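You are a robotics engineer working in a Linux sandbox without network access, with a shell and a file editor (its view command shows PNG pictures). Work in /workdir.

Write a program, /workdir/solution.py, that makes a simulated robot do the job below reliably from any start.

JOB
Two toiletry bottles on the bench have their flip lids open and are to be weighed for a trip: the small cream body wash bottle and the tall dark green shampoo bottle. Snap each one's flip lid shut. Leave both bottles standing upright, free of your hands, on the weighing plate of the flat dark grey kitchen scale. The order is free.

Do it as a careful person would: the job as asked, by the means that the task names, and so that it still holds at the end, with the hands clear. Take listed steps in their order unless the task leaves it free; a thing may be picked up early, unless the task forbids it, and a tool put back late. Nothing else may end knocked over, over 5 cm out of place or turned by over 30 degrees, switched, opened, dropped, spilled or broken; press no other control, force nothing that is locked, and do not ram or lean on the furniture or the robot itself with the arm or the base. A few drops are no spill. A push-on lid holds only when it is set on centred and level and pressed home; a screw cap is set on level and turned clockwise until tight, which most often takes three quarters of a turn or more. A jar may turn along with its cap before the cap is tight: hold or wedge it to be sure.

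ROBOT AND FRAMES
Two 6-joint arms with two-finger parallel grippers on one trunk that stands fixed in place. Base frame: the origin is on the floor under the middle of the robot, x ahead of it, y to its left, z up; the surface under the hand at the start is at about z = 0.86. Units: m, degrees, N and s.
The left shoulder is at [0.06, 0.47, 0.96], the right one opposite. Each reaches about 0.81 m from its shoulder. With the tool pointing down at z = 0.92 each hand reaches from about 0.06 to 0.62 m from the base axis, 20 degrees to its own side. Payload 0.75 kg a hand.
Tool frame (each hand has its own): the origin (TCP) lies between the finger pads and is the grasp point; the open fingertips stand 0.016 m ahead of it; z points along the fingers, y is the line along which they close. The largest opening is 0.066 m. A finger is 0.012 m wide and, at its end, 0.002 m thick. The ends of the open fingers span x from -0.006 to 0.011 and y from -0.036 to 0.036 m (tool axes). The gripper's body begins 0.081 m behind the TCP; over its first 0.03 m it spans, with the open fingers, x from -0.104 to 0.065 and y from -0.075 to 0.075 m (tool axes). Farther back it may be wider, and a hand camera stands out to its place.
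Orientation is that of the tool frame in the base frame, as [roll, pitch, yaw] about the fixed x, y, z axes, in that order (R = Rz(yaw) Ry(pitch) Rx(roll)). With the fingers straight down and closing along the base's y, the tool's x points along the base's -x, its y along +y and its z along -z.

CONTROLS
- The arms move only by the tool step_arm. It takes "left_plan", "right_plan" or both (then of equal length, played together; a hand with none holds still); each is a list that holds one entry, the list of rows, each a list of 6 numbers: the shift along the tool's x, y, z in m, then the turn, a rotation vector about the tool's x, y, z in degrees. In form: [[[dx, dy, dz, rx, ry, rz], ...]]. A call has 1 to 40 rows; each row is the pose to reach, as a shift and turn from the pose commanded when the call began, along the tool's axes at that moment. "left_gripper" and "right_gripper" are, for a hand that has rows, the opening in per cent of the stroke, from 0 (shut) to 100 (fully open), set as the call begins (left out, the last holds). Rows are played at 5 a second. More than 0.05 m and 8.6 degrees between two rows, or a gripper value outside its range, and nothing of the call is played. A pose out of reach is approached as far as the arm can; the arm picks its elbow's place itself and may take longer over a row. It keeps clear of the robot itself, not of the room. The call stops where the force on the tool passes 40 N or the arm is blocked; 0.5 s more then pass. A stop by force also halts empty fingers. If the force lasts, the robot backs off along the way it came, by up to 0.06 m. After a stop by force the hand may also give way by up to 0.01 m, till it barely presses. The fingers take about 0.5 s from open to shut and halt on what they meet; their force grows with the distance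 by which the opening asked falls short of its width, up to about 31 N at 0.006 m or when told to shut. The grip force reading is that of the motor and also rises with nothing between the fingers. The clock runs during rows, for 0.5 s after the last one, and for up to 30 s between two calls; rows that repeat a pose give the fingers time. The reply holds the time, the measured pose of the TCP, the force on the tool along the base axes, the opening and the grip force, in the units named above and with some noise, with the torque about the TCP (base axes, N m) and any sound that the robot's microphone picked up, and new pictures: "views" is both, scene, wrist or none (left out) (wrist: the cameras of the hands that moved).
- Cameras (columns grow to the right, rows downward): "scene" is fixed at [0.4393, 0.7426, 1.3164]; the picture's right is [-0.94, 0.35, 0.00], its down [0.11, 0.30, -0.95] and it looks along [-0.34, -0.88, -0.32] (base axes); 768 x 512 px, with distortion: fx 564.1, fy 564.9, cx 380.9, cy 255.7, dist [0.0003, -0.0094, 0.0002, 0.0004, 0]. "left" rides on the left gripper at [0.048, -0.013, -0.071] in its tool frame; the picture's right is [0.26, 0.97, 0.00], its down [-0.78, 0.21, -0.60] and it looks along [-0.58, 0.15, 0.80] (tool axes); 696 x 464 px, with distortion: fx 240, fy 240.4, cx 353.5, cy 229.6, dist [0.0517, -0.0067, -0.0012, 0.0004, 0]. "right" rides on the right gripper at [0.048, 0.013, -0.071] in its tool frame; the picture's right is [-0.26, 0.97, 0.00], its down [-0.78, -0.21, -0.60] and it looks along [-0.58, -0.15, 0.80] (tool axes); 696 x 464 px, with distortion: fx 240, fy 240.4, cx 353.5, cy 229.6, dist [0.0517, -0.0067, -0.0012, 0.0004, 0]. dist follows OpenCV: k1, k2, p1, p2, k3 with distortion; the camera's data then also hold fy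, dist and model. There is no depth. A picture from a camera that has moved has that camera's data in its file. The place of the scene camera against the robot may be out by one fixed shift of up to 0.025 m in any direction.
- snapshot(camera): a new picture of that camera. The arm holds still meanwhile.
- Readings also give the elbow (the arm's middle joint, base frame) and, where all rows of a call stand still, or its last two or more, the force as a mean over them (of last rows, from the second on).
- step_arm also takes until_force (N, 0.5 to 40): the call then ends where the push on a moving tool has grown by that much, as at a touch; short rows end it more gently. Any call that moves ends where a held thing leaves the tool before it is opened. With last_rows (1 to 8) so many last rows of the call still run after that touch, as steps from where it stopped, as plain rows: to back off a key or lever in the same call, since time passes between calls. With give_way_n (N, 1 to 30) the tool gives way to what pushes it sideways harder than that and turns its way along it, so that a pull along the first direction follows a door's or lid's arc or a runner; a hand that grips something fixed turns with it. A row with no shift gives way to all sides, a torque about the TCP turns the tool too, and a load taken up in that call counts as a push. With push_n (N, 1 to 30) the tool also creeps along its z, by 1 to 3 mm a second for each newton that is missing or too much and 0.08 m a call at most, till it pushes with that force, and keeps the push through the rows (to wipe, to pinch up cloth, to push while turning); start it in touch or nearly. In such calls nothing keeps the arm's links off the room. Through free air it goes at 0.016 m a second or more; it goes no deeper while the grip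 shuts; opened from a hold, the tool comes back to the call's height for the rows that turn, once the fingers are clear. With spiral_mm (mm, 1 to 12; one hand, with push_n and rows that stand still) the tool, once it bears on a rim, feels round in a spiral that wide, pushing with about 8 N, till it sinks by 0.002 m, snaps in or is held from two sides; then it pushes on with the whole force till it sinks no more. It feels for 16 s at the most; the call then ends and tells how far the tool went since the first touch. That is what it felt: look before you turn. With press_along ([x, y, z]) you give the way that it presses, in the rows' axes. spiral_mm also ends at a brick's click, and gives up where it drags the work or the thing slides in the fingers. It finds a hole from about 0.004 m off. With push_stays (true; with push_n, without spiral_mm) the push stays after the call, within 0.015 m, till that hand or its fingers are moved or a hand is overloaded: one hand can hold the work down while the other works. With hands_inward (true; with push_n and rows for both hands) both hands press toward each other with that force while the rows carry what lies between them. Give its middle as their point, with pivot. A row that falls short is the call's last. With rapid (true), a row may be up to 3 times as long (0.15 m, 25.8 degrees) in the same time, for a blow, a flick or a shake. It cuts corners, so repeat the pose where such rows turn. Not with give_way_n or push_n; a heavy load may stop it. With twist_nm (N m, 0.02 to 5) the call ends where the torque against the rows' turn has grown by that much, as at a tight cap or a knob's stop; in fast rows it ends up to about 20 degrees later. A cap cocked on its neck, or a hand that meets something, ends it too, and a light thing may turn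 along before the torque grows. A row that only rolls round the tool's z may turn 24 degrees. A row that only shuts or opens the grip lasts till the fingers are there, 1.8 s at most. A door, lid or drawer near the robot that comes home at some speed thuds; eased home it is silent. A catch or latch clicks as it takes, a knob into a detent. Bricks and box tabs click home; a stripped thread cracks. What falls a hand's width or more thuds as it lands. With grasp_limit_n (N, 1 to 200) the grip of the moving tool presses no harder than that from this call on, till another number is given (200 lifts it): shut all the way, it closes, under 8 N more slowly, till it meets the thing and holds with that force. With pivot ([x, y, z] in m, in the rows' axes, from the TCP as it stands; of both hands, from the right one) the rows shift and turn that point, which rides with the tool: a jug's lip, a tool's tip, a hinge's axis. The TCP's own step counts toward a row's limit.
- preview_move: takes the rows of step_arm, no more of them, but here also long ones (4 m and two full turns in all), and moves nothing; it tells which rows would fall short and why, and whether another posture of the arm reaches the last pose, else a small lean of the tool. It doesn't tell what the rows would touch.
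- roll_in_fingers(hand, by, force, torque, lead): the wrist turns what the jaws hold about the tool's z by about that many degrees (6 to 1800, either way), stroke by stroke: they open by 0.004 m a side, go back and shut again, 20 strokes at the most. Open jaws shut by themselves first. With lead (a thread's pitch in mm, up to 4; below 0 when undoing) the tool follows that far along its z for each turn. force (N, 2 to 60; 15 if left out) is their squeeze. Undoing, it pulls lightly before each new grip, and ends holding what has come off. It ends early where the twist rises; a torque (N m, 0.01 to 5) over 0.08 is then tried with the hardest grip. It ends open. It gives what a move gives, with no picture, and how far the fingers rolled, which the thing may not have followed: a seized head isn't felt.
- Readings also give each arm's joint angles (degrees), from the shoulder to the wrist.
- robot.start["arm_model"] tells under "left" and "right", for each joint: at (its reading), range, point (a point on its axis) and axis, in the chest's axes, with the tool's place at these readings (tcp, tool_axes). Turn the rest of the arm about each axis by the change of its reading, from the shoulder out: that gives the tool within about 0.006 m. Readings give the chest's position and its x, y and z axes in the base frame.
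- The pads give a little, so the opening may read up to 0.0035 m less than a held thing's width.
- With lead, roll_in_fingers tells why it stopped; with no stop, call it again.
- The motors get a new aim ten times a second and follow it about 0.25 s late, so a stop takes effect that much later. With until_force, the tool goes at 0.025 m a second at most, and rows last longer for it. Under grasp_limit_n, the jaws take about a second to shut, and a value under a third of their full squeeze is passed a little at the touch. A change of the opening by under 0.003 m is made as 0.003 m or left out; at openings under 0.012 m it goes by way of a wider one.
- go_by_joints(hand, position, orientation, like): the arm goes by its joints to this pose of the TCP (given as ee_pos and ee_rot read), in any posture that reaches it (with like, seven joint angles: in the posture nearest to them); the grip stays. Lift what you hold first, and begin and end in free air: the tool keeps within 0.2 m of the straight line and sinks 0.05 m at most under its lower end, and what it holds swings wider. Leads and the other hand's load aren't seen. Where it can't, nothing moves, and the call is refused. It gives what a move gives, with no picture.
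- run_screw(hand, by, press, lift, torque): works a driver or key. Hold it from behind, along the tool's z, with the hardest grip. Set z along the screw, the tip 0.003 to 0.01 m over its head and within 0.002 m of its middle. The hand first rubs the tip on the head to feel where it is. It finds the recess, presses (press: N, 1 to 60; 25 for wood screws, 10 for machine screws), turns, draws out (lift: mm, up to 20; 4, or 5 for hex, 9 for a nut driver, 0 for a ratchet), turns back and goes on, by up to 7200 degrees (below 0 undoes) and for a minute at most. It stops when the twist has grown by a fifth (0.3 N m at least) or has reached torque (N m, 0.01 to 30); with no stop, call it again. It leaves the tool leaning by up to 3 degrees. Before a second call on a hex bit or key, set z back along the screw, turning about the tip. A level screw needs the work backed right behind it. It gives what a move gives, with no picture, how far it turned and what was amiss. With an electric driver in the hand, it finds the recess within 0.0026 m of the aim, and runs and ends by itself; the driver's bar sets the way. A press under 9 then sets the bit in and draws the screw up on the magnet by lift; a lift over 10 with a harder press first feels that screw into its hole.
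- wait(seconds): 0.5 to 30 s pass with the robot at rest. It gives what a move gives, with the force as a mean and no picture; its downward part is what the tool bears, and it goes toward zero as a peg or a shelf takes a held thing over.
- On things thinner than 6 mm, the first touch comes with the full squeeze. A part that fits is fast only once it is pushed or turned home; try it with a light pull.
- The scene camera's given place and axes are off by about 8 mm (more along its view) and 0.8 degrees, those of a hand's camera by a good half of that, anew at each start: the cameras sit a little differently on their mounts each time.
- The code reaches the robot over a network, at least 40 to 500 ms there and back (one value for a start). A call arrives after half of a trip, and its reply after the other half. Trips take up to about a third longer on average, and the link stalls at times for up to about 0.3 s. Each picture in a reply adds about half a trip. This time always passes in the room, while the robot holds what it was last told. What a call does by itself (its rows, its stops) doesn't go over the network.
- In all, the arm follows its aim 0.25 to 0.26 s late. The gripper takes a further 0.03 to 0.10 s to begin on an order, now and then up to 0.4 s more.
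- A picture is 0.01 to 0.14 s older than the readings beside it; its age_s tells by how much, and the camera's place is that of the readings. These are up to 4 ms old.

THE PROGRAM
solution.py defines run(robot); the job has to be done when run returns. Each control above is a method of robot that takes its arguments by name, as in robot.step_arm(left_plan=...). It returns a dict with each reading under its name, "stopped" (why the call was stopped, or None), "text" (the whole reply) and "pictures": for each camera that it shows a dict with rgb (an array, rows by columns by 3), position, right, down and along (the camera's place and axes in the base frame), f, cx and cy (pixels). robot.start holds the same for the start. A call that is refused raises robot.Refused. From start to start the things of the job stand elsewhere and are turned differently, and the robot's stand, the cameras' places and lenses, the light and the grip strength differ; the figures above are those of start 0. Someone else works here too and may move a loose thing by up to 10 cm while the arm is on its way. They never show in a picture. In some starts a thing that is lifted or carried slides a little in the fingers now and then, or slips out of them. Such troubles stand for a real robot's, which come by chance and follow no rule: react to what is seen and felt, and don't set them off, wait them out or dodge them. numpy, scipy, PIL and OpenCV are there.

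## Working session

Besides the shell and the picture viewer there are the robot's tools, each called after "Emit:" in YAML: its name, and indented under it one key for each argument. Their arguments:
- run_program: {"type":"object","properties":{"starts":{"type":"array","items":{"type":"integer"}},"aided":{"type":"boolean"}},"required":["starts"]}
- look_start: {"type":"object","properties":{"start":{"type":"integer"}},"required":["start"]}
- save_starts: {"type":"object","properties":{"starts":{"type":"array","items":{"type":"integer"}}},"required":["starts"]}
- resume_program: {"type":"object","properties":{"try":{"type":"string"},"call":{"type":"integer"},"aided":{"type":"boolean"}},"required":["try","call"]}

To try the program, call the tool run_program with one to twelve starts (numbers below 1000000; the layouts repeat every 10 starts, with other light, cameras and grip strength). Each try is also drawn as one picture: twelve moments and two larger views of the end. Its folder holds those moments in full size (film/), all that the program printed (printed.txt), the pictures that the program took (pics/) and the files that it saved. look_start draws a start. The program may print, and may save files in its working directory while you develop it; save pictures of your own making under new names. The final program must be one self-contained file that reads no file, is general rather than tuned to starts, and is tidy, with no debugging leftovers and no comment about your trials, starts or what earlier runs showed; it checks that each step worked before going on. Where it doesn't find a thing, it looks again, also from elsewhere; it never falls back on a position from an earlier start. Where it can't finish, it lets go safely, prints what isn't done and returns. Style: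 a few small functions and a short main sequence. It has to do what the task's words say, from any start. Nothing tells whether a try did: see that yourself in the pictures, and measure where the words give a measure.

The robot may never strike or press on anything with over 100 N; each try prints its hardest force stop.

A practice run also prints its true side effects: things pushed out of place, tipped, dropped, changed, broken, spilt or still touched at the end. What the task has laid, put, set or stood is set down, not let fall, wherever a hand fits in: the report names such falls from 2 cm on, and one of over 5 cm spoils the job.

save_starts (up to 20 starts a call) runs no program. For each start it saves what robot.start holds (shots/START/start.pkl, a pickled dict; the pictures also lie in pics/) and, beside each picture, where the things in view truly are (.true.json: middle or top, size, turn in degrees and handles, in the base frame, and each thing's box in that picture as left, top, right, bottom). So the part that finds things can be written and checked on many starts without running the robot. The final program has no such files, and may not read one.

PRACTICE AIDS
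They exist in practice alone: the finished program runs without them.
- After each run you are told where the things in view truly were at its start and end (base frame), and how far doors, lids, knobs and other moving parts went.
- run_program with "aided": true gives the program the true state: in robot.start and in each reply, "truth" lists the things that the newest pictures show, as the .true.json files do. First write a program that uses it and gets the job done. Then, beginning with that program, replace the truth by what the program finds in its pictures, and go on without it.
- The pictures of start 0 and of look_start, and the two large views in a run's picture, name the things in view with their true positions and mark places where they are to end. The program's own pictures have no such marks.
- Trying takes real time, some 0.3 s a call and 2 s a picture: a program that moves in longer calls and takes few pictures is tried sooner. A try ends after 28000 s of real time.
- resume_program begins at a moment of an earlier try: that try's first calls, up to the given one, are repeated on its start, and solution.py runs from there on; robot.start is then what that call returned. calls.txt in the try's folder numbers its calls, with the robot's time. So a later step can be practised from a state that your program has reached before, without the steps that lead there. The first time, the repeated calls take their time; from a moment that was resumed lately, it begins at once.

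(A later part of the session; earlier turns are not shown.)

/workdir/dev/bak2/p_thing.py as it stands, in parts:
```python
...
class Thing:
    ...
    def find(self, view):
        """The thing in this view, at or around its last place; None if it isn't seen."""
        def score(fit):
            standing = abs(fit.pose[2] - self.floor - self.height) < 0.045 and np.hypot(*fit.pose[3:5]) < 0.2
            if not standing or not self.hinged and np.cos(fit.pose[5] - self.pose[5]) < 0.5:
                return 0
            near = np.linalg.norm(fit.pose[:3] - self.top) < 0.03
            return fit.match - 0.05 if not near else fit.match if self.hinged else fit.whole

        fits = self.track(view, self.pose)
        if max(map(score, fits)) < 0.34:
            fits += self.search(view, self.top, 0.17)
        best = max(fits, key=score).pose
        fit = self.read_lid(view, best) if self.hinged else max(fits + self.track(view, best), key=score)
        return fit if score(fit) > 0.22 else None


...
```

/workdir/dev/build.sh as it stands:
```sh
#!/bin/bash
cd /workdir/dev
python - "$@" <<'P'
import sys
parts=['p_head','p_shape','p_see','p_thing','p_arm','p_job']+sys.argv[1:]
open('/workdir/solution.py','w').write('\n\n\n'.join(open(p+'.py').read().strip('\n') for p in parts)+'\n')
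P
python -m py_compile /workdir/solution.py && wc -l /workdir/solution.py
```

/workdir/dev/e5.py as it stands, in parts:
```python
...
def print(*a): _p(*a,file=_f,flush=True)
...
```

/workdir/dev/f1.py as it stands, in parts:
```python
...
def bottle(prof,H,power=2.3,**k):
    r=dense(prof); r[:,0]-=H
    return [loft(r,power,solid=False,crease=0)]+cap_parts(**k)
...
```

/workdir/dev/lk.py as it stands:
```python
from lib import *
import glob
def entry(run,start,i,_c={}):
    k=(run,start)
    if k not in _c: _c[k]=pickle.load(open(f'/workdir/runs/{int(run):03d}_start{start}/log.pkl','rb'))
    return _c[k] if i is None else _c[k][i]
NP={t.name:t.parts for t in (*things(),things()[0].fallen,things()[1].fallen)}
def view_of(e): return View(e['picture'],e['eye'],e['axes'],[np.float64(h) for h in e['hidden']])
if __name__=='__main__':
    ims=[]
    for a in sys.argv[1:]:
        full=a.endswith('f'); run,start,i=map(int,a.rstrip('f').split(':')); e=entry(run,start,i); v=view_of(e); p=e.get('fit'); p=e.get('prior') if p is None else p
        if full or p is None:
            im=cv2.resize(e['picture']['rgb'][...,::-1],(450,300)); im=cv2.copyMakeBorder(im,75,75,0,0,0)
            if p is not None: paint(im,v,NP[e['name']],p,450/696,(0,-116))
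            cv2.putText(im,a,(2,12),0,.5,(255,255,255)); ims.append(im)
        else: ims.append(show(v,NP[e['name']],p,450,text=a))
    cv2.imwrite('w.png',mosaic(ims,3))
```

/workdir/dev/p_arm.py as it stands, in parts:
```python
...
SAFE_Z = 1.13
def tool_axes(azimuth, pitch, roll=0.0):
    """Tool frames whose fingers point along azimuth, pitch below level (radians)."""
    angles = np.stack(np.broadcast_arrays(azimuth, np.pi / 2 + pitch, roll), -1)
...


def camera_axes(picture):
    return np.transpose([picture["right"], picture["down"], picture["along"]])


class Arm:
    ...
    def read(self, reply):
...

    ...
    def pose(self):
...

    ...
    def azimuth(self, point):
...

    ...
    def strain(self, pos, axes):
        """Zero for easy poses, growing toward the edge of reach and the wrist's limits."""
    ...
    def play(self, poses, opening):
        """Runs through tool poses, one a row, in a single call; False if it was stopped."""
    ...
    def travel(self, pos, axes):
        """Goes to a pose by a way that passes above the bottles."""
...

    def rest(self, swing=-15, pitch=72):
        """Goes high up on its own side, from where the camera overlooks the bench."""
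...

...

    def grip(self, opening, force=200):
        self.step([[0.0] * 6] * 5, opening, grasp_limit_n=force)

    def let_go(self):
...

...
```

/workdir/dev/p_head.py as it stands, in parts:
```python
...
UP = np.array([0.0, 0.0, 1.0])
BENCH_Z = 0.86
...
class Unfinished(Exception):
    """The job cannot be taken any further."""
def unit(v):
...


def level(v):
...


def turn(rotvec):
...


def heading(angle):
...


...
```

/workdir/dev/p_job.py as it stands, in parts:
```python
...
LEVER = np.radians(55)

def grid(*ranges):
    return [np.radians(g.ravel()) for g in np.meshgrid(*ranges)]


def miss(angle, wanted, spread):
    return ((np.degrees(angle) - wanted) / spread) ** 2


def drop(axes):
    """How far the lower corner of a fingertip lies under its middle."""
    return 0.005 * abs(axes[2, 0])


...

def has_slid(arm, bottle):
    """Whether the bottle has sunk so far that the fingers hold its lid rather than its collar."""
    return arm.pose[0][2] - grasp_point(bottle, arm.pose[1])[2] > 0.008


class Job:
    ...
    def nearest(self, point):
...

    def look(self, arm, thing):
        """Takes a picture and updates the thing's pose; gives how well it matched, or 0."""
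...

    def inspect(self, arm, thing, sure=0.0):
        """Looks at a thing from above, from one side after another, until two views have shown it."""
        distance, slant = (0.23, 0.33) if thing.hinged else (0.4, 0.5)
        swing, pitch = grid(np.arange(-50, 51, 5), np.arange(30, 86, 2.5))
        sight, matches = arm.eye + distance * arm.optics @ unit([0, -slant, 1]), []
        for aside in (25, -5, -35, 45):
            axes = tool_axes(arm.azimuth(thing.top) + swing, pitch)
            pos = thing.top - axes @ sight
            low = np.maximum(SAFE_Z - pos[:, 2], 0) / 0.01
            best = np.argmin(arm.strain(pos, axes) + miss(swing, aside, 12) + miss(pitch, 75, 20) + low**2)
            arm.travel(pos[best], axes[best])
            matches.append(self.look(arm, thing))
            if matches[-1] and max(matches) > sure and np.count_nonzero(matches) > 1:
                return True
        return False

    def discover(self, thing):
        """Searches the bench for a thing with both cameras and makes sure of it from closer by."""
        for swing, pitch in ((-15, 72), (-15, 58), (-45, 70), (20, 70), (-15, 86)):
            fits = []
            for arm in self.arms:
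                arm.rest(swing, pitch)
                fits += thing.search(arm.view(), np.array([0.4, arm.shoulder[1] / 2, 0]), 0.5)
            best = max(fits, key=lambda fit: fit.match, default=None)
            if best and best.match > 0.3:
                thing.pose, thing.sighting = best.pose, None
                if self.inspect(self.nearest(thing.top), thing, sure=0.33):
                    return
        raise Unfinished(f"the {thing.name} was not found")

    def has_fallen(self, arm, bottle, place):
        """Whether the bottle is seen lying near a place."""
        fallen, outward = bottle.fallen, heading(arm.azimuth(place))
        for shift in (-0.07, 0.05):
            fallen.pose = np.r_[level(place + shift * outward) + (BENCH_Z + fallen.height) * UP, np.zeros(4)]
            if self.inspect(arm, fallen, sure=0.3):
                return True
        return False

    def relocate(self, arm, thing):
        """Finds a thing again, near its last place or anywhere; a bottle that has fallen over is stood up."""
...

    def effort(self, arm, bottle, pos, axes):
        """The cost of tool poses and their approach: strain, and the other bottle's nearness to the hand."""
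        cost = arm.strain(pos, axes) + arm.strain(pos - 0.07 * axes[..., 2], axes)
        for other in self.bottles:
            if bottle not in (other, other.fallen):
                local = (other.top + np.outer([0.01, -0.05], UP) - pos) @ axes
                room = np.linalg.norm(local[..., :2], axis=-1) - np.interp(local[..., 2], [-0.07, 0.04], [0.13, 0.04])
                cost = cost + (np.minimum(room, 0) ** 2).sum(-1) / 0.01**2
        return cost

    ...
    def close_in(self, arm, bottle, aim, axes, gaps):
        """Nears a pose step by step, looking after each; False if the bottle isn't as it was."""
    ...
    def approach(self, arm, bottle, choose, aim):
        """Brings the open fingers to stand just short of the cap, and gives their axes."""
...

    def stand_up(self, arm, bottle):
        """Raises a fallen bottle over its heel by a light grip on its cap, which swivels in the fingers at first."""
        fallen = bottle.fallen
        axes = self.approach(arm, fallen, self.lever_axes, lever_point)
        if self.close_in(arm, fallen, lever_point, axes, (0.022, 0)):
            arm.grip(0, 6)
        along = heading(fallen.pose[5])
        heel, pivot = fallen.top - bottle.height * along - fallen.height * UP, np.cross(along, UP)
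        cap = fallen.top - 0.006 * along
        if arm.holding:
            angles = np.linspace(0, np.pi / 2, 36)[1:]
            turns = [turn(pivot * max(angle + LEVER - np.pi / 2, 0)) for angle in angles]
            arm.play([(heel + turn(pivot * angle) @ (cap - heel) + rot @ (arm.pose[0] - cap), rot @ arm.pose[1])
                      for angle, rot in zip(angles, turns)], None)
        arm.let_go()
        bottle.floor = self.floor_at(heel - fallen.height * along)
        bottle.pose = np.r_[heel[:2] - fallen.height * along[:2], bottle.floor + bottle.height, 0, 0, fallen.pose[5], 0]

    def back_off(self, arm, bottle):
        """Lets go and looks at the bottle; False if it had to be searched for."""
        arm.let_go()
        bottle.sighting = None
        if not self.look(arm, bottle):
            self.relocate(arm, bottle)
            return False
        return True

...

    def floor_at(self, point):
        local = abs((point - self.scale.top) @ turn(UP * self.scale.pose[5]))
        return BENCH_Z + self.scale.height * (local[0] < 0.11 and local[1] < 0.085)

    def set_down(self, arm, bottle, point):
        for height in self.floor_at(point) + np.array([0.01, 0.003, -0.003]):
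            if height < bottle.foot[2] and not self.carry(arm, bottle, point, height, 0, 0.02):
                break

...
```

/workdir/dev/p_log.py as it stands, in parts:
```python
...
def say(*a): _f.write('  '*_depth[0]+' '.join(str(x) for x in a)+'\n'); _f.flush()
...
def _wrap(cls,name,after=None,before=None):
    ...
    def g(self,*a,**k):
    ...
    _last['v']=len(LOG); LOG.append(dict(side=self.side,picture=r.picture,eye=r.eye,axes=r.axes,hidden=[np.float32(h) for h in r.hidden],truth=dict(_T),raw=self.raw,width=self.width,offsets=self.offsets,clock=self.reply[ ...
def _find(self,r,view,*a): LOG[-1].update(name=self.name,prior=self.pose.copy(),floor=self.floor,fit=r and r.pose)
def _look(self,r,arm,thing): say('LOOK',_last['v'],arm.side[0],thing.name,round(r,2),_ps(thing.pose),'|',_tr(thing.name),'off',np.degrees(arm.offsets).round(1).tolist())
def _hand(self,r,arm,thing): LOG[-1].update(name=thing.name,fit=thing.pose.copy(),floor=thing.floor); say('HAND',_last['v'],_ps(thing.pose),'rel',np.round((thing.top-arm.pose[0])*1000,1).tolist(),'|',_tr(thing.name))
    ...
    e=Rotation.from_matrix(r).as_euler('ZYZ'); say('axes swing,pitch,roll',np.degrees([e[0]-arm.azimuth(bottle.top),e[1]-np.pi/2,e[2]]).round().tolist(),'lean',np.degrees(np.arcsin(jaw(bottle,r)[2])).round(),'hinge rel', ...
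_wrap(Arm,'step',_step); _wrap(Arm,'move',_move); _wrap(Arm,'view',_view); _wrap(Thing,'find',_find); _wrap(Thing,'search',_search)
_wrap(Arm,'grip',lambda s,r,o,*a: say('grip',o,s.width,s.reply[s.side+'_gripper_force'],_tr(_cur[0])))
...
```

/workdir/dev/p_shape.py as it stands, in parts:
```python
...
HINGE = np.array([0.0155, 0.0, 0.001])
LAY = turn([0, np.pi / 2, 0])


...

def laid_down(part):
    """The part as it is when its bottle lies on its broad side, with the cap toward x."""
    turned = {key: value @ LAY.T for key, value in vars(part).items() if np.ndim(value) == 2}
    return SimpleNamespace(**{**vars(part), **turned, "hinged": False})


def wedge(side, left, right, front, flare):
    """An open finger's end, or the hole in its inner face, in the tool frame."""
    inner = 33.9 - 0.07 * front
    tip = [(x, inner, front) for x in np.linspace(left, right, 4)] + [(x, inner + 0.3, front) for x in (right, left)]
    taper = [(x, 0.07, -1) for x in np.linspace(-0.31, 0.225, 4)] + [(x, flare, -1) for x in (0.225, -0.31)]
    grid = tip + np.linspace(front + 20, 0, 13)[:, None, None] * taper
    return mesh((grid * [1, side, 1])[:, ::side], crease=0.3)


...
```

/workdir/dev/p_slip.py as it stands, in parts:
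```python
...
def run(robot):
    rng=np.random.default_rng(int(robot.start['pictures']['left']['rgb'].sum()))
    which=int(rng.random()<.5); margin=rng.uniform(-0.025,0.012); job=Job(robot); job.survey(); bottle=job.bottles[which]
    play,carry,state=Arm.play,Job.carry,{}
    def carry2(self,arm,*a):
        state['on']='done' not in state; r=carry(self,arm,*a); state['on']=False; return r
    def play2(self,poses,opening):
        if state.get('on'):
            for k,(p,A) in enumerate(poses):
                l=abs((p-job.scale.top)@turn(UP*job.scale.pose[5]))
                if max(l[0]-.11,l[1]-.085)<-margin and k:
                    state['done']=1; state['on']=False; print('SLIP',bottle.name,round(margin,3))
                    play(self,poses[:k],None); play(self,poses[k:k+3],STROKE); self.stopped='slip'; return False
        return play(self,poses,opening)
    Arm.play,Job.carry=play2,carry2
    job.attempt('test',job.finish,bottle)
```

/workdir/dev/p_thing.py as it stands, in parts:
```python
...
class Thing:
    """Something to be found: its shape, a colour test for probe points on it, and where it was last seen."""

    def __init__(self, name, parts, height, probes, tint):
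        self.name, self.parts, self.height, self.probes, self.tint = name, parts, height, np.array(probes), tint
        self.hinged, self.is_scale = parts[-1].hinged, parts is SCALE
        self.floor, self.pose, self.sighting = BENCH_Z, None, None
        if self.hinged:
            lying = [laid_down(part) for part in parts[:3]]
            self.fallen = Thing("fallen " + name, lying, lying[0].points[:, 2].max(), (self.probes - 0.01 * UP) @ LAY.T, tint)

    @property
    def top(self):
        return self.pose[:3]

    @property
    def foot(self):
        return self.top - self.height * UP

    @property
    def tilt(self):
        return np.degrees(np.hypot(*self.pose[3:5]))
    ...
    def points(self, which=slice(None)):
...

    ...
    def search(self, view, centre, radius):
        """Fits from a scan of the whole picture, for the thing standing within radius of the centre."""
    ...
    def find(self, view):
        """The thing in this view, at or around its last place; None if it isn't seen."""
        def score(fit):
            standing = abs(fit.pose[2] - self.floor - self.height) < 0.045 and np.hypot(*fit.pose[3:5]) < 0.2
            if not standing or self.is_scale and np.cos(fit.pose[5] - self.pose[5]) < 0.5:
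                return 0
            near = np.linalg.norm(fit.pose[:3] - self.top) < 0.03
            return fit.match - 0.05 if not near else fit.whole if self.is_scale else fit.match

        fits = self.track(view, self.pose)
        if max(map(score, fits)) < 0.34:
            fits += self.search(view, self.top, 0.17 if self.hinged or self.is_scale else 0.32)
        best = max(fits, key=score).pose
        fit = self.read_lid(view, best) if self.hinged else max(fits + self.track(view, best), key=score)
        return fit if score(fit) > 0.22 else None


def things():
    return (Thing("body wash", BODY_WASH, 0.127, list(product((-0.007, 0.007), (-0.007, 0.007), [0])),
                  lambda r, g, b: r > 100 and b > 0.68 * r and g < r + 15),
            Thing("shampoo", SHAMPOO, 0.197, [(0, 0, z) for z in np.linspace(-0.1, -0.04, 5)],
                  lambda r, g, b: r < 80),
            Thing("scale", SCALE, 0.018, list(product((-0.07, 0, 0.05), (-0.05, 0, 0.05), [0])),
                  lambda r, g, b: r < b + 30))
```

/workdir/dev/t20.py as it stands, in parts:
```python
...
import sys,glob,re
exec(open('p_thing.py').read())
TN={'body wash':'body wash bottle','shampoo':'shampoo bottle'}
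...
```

```bash
cd /workdir/dev; python - <<'E'
t=open('p_shape.py').read()
t=t.replace("LAY = turn([0, np.pi / 2, 0])\n","")
a=t.index('def laid_down'); b=t.index('def wedge')
t=t[:a]+'''def turned(part, rot):
    """A rigid copy of a part, turned about the thing's origin."""
    vectors = {key: value @ rot.T for key, value in vars(part).items() if np.ndim(value) == 2}
    return SimpleNamespace(**{**vars(part), **vectors, "hinged": False})


'''+t[b:]
open('p_shape.py','w').write(t)

t=open('p_thing.py').read()
a=t.index('        if self.hinged:\n            lying'); b=t.index('\n    @property\n    def top')
t=t[:a]+t[b:]
t=t.replace("0.17 if self.hinged or self.is_scale else 0.32","0.17")
t=t.replace('''def things():''','''class Fallen(Thing):
    """A bottle that lies with its cap toward x, on its broad side or rolled onto its narrow one."""

    def __init__(self, bottle, roll):
        rot, self.roll = turn([0, np.pi / 2, 0]) @ turn(UP * roll), roll
        parts = [turned(part, rot) for part in bottle.parts[:3]]
        probes = (bottle.probes - 0.01 * UP) @ rot.T
        super().__init__(bottle.name, parts, parts[0].points[:, 2].max(), probes, bottle.tint)


def things():''')
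open('p_thing.py','w').write(t)

t=open('p_arm.py').read()
t=t.replace('''    def grip(self, opening''','''    def face(self, point, aside, close):
        """Puts the camera above a point, which then shows beyond the fingers, turned aside by about so many degrees."""
        distance, slant = (0.23, 0.33) if close else (0.4, 0.5)
        swing, pitch = grid(np.arange(-50, 51, 5), np.arange(30, 86, 2.5))
        axes = tool_axes(self.azimuth(point) + swing, pitch)
        pos = point - axes @ (self.eye + distance * self.optics @ unit([0, -slant, 1]))
        low = np.maximum(SAFE_Z - pos[:, 2], 0) / 0.01
        best = np.argmin(self.strain(pos, axes) + miss(swing, aside, 12) + miss(pitch, 75, 20) + low**2)
        self.travel(pos[best], axes[best])

    def grip(self, opening''')
t=t.replace('''def camera_axes(''','''def grid(*ranges):
    return [np.radians(g.ravel()) for g in np.meshgrid(*ranges)]


def miss(angle, wanted, spread):
    return ((np.degrees(angle) - wanted) / spread) ** 2


def camera_axes(''')
open('p_arm.py','w').write(t)

t=open('p_job.py').read()
a=t.index('def grid('); b=t.index('def drop(')
t=t[:a]+t[b:]
a=t.index('    def inspect(self'); b=t.index('    def effort(self')
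t=t[:a]+'''    def inspect(self, arm, thing, sure=0.0):
        """Looks at a thing from above, from one side after another, until two views have shown it."""
        matches = []
        for aside in (25, -5, -35, 45):
            arm.face(thing.top, aside, close=thing.hinged)
            matches.append(self.look(arm, thing))
            if matches[-1] and max(matches) > sure and np.count_nonzero(matches) > 1:
                return True
        return False

    def confirm(self, thing, fits):
        """Takes a search's best fit for the thing, if it holds from closer by."""
        known, best = thing.pose, max(fits, key=lambda fit: fit.match, default=None)
        if best and best.match > 0.3:
            thing.pose, thing.sighting = best.pose, None
            if self.inspect(self.nearest(thing.top), thing, sure=0.33):
                return True
        thing.pose = known
        return False

    def discover(self, thing):
        """Searches the whole bench for a thing, with both cameras."""
        for swing, pitch in ((-15, 72), (-15, 58), (-45, 70), (20, 70), (-15, 86)):
            fits = []
            for arm in self.arms:
                arm.rest(swing, pitch)
                fits += thing.search(arm.view(), np.array([0.4, arm.shoulder[1] / 2, 0]), 0.5)
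            if self.confirm(thing, fits):
                return
        raise Unfinished(f"the {thing.name} was not found")

    def find_fallen(self, arm, bottle, place):
        """The bottle lying near a place, or None."""
        guises, outward = [Fallen(bottle, roll) for roll in (0, np.pi / 2)], heading(arm.azimuth(place))
        for shift, aside in ((-0.07, -5), (-0.07, 45), (0, -35), (0.07, 25)):
            arm.face(level(place + shift * outward) + BENCH_Z * UP, aside, close=False)
            view = arm.view()
            fits = {guise: guise.search(view, place, 0.32) for guise in guises}
            fallen = max(guises, key=lambda guise: max([0] + [fit.match for fit in fits[guise]]))
            if self.confirm(fallen, fits[fallen]):
                return fallen

    def relocate(self, arm, thing):
        """Finds a thing again, near its last place or anywhere; a bottle that has fallen over is stood up."""
        for _ in range(4):
            place = thing.top
            if self.inspect(arm, thing, sure=0.3 * thing.hinged):
                return
            fallen = thing.hinged and self.find_fallen(arm, thing, place)
            if not fallen:
                return self.discover(thing)
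            self.stand_up(self.nearest(fallen.top), thing, fallen)
        raise Unfinished(f"the {thing.name} could not be stood up")

'''+t[b:]
t=t.replace("if bottle not in (other, other.fallen):","if other.name != bottle.name:")
a=t.index('    def stand_up(self'); b=t.index('    def back_off(self')
t=t[:a]+'''    def stand_up(self, arm, bottle, fallen):
        """Raises a fallen bottle over its heel by a light grip on its cap, and draws it clear of the scale's edge."""
        axes = self.approach(arm, fallen, self.lever_axes, lever_point)
        if self.close_in(arm, fallen, lever_point, axes, (0.022, 0)):
            arm.grip(0, 6)
        along = heading(fallen.pose[5])
        feet = fallen.top + np.outer(np.array([0, 0.03, 0.06]) - bottle.height - fallen.height, along)
        foot = max(feet, key=lambda foot: min(abs(self.edge_gap(foot)), 0.05))
        bottle.floor = foot[2] = self.floor_at(foot)
        if arm.holding:
            arm.play(lever_path(arm.pose, fallen, foot, bottle.height), None)
        arm.let_go()
        bottle.pose = np.r_[foot + bottle.height * UP, 0, 0, fallen.pose[5] + fallen.roll, 0]

'''+t[b:]
t=t.replace('''def has_slid(''','''def lever_path(hand, fallen, foot, length):
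    """Tool poses that raise the cap to above the foot. The cap swivels in the fingers, then the hand turns with it."""
    along = heading(fallen.pose[5])
    cap, heel, pivot = fallen.top - 0.006 * along, foot + fallen.height * along, np.cross(along, UP)
    spoke = (length - 0.006) * along + fallen.height * UP
    for angle in np.linspace(0, np.pi / 2, 36)[1:]:
        rot, lag = turn(pivot * max(angle + LEVER - np.pi / 2, 0)), max(np.cos(2 * angle), 0)
        yield heel + turn(pivot * angle) @ spoke + lag * (cap - heel - spoke) + rot @ (hand[0] - cap), rot @ hand[1]


def has_slid(''')
a=t.index('    def floor_at(self'); b=t.index('    def set_down(self')
t=t[:a]+'''    def edge_gap(self, point):
        """How far a point lies outside the scale's edge."""
        return max(abs((point - self.scale.top) @ turn(UP * self.scale.pose[5]))[:2] - (0.11, 0.085))

    def floor_at(self, point):
        return BENCH_Z + self.scale.height * (self.edge_gap(point) < 0)

'''+t[b:]
open('p_job.py','w').write(t)

t=open('p_log.py').read()
t=t.replace("has_fallen","find_fallen").replace("LOG[-1].update(name=self.name,prior","LOG[-1].update(name=self.name,roll=getattr(self,'roll',None),prior")
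t=t.replace("say('LOOK',_last['v'],arm.side[0],thing.name,","say('LOOK',_last['v'],arm.side[0],thing.name+(' fallen%d'%np.degrees(thing.roll) if hasattr(thing,'roll') else ''),")
open('p_log.py','w').write(t)
t=open('lk.py').read()
t=t.replace("NP={t.name:t.parts for t in (*things(),things()[0].fallen,things()[1].fallen)}","TH={t.name:t for t in things()}\ndef parts_of(e): return TH[e['name']].parts if e.get('roll') is None else Fallen(TH[e['name']],e['roll']).parts").replace("NP[e['name']]","parts_of(e)")
open('lk.py','w').write(t)
t=open('p_slip.py').read()
t=t.replace("margin=rng.uniform(-0.025,0.012)","margin=rng.uniform(-0.035,0.03)")
open('p_slip.py','w').write(t)
E
./build.sh; cat > t22.py <<'E'
from lk import *
for i in range(34,41):
    e=entry(17,121,i); v=view_of(e)
    for roll in (0,np.pi/2):
        th=Fallen(things()[1],roll); f=max(th.search(v,np.array([.37,-.12,0]),0.3),key=lambda f:f.match,default=None)
        print(i,round(roll),f and (round(float(f.match),2),f.pose[:3].round(3),np.degrees(f.pose[3:6]).round()))
E
python t22.py; ./build.sh p_slip p_log
```

```text
963 /workdir/solution.py
34 0 (0.21, array([0.285, 0.187, 0.893]), array([  0.,   1., 180.]))
34 2 (0.22, array([0.211, 0.012, 0.87 ]), array([ -1.,   0., 272.]))
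35 0 (0.31, array([ 0.359, -0.21 ,  0.903]), array([ -3.,  -1., 264.]))
35 2 (0.3, array([ 0.361, -0.211,  0.899]), array([ -5.,   1., 269.]))
36 0 (0.34, array([ 0.368, -0.212,  0.886]), array([  3.,   3., 273.]))
36 2 (0.38, array([ 0.367, -0.214,  0.889]), array([  0.,  -7., 269.]))
37 0 (0.29, array([ 0.362, -0.211,  0.896]), array([  3.,   1., 273.]))
37 2 (0.45, array([ 0.362, -0.209,  0.895]), array([ -0.,  -6., 269.]))
38 0 (0.26, array([ 0.364, -0.209,  0.895]), array([  2.,   1., 272.]))
38 2 (0.47, array([ 0.364, -0.208,  0.894]), array([ -0.,  -7., 269.]))
39 0 (0.28, array([ 0.363, -0.211,  0.894]), array([  2.,   1., 272.]))
39 2 (0.47, array([ 0.363, -0.209,  0.893]), array([ -0.,  -7., 269.]))
40 0 (0.27, array([ 0.362, -0.185,  0.89 ]), array([ -4.,   4., 266.]))
40 2 (0.41, array([ 0.361, -0.211,  0.892]), array([ -0.,  -8., 269.]))
1041 /workdir/solution.py
```

```bash
cd /workdir/dev; python - <<'E'
t=open('p_thing.py').read()
a=t.index('class Fallen'); b=t.index('def things')
t=t[:a]+'''class Fallen(Thing):
    """A bottle that lies with its cap toward x, on its broad side or rolled onto its narrow one."""

    roam = 0.32

    def __init__(self, bottle):
        super().__init__(bottle.name, bottle.parts[:2], bottle.height, bottle.probes, bottle.tint)
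        self.bottle = bottle
        self.lay(0)

    def lay(self, roll):
        rot = turn([0, np.pi / 2, 0]) @ turn(UP * roll)
        self.parts = [turned(part, rot) for part in self.bottle.parts[:3]]
        self.probes = (self.bottle.probes - 0.01 * UP) @ rot.T
        self.roll, self.height = roll, self.parts[0].points[:, 2].max()

    def find(self, view):
        fits = {}
        for roll in (0, np.pi / 2):
            self.lay(roll)
            fits[roll] = super().find(view)
        self.lay(max(fits, key=lambda roll: fits[roll].match if fits[roll] else 0))
        return fits[self.roll]


'''+t[b:]
t=t.replace("self.search(view, self.top, 0.17)","self.search(view, self.top, self.roam)")
t=t.replace('''where it was last seen."""

''','''where it was last seen."""

    roam = 0.17

''')
open('p_thing.py','w').write(t)

t=open('p_job.py').read()
a=t.index('    def confirm(self'); b=t.index('    def relocate(self')
t=t[:a]+'''    def discover(self, thing):
        """Searches the bench for a thing with both cameras, and makes sure of it from closer by."""
        known = thing.pose
        for swing, pitch in ((-15, 72), (-15, 58), (-45, 70), (20, 70), (-15, 86)):
            fits, thing.pose = [], known
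            for arm in self.arms:
                arm.rest(swing, pitch)
                fits += thing.search(arm.view(), np.array([0.4, arm.shoulder[1] / 2, 0]), 0.5)
            fit = max(fits, key=lambda fit: fit.match, default=None)
            if fit and fit.match > 0.3:
                thing.pose, thing.sighting = fit.pose, None
                if self.inspect(self.nearest(thing.top), thing, sure=0.33):
                    return
        raise Unfinished(f"the {thing.name} was not found")

    def find_fallen(self, arm, bottle, place):
        """The bottle lying near a place, or None."""
        fallen, outward = Fallen(bottle), heading(arm.azimuth(place))
        for shift in (-0.07, 0.05):
            fallen.pose = np.r_[level(place + shift * outward) + (BENCH_Z + fallen.height) * UP, np.zeros(4)]
            if self.inspect(arm, fallen, sure=0.33):
                return fallen

'''+t[b:]
t=t.replace("def stand_up(self, arm, bottle, fallen):","def stand_up(self, arm, fallen):")
t=t.replace("self.stand_up(self.nearest(fallen.top), thing, fallen)","self.stand_up(self.nearest(fallen.top), fallen)")
t=t.replace("        along = heading(fallen.pose[5])\n        feet =","        bottle, along = fallen.bottle, heading(fallen.pose[5])\n        feet =")
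t=t.replace("lever_path(arm.pose, fallen, foot, bottle.height)","lever_path(arm.pose, fallen, foot)").replace("def lever_path(hand, fallen, foot, length):","def lever_path(hand, fallen, foot):").replace("spoke = (length - 0.006)","spoke = (fallen.bottle.height - 0.006)")
open('p_job.py','w').write(t)
t=open('lk.py').read()
t=t.replace("def parts_of(e): return TH[e['name']].parts if e.get('roll') is None else Fallen(TH[e['name']],e['roll']).parts","def parts_of(e):\n    if e.get('roll') is None: return TH[e['name']].parts\n    f=Fallen(TH[e['name']]); f.lay(e['roll']); return f.parts")
open('lk.py','w').write(t)
t=open('p_log.py').read()
t=t.replace("_wrap(Thing,'find',_find);","_wrap(Thing,'find',_find); _wrap(Fallen,'find',_find);")
open('p_log.py','w').write(t)
E
./build.sh p_slip p_log
```

```text
1049 /workdir/solution.py
```

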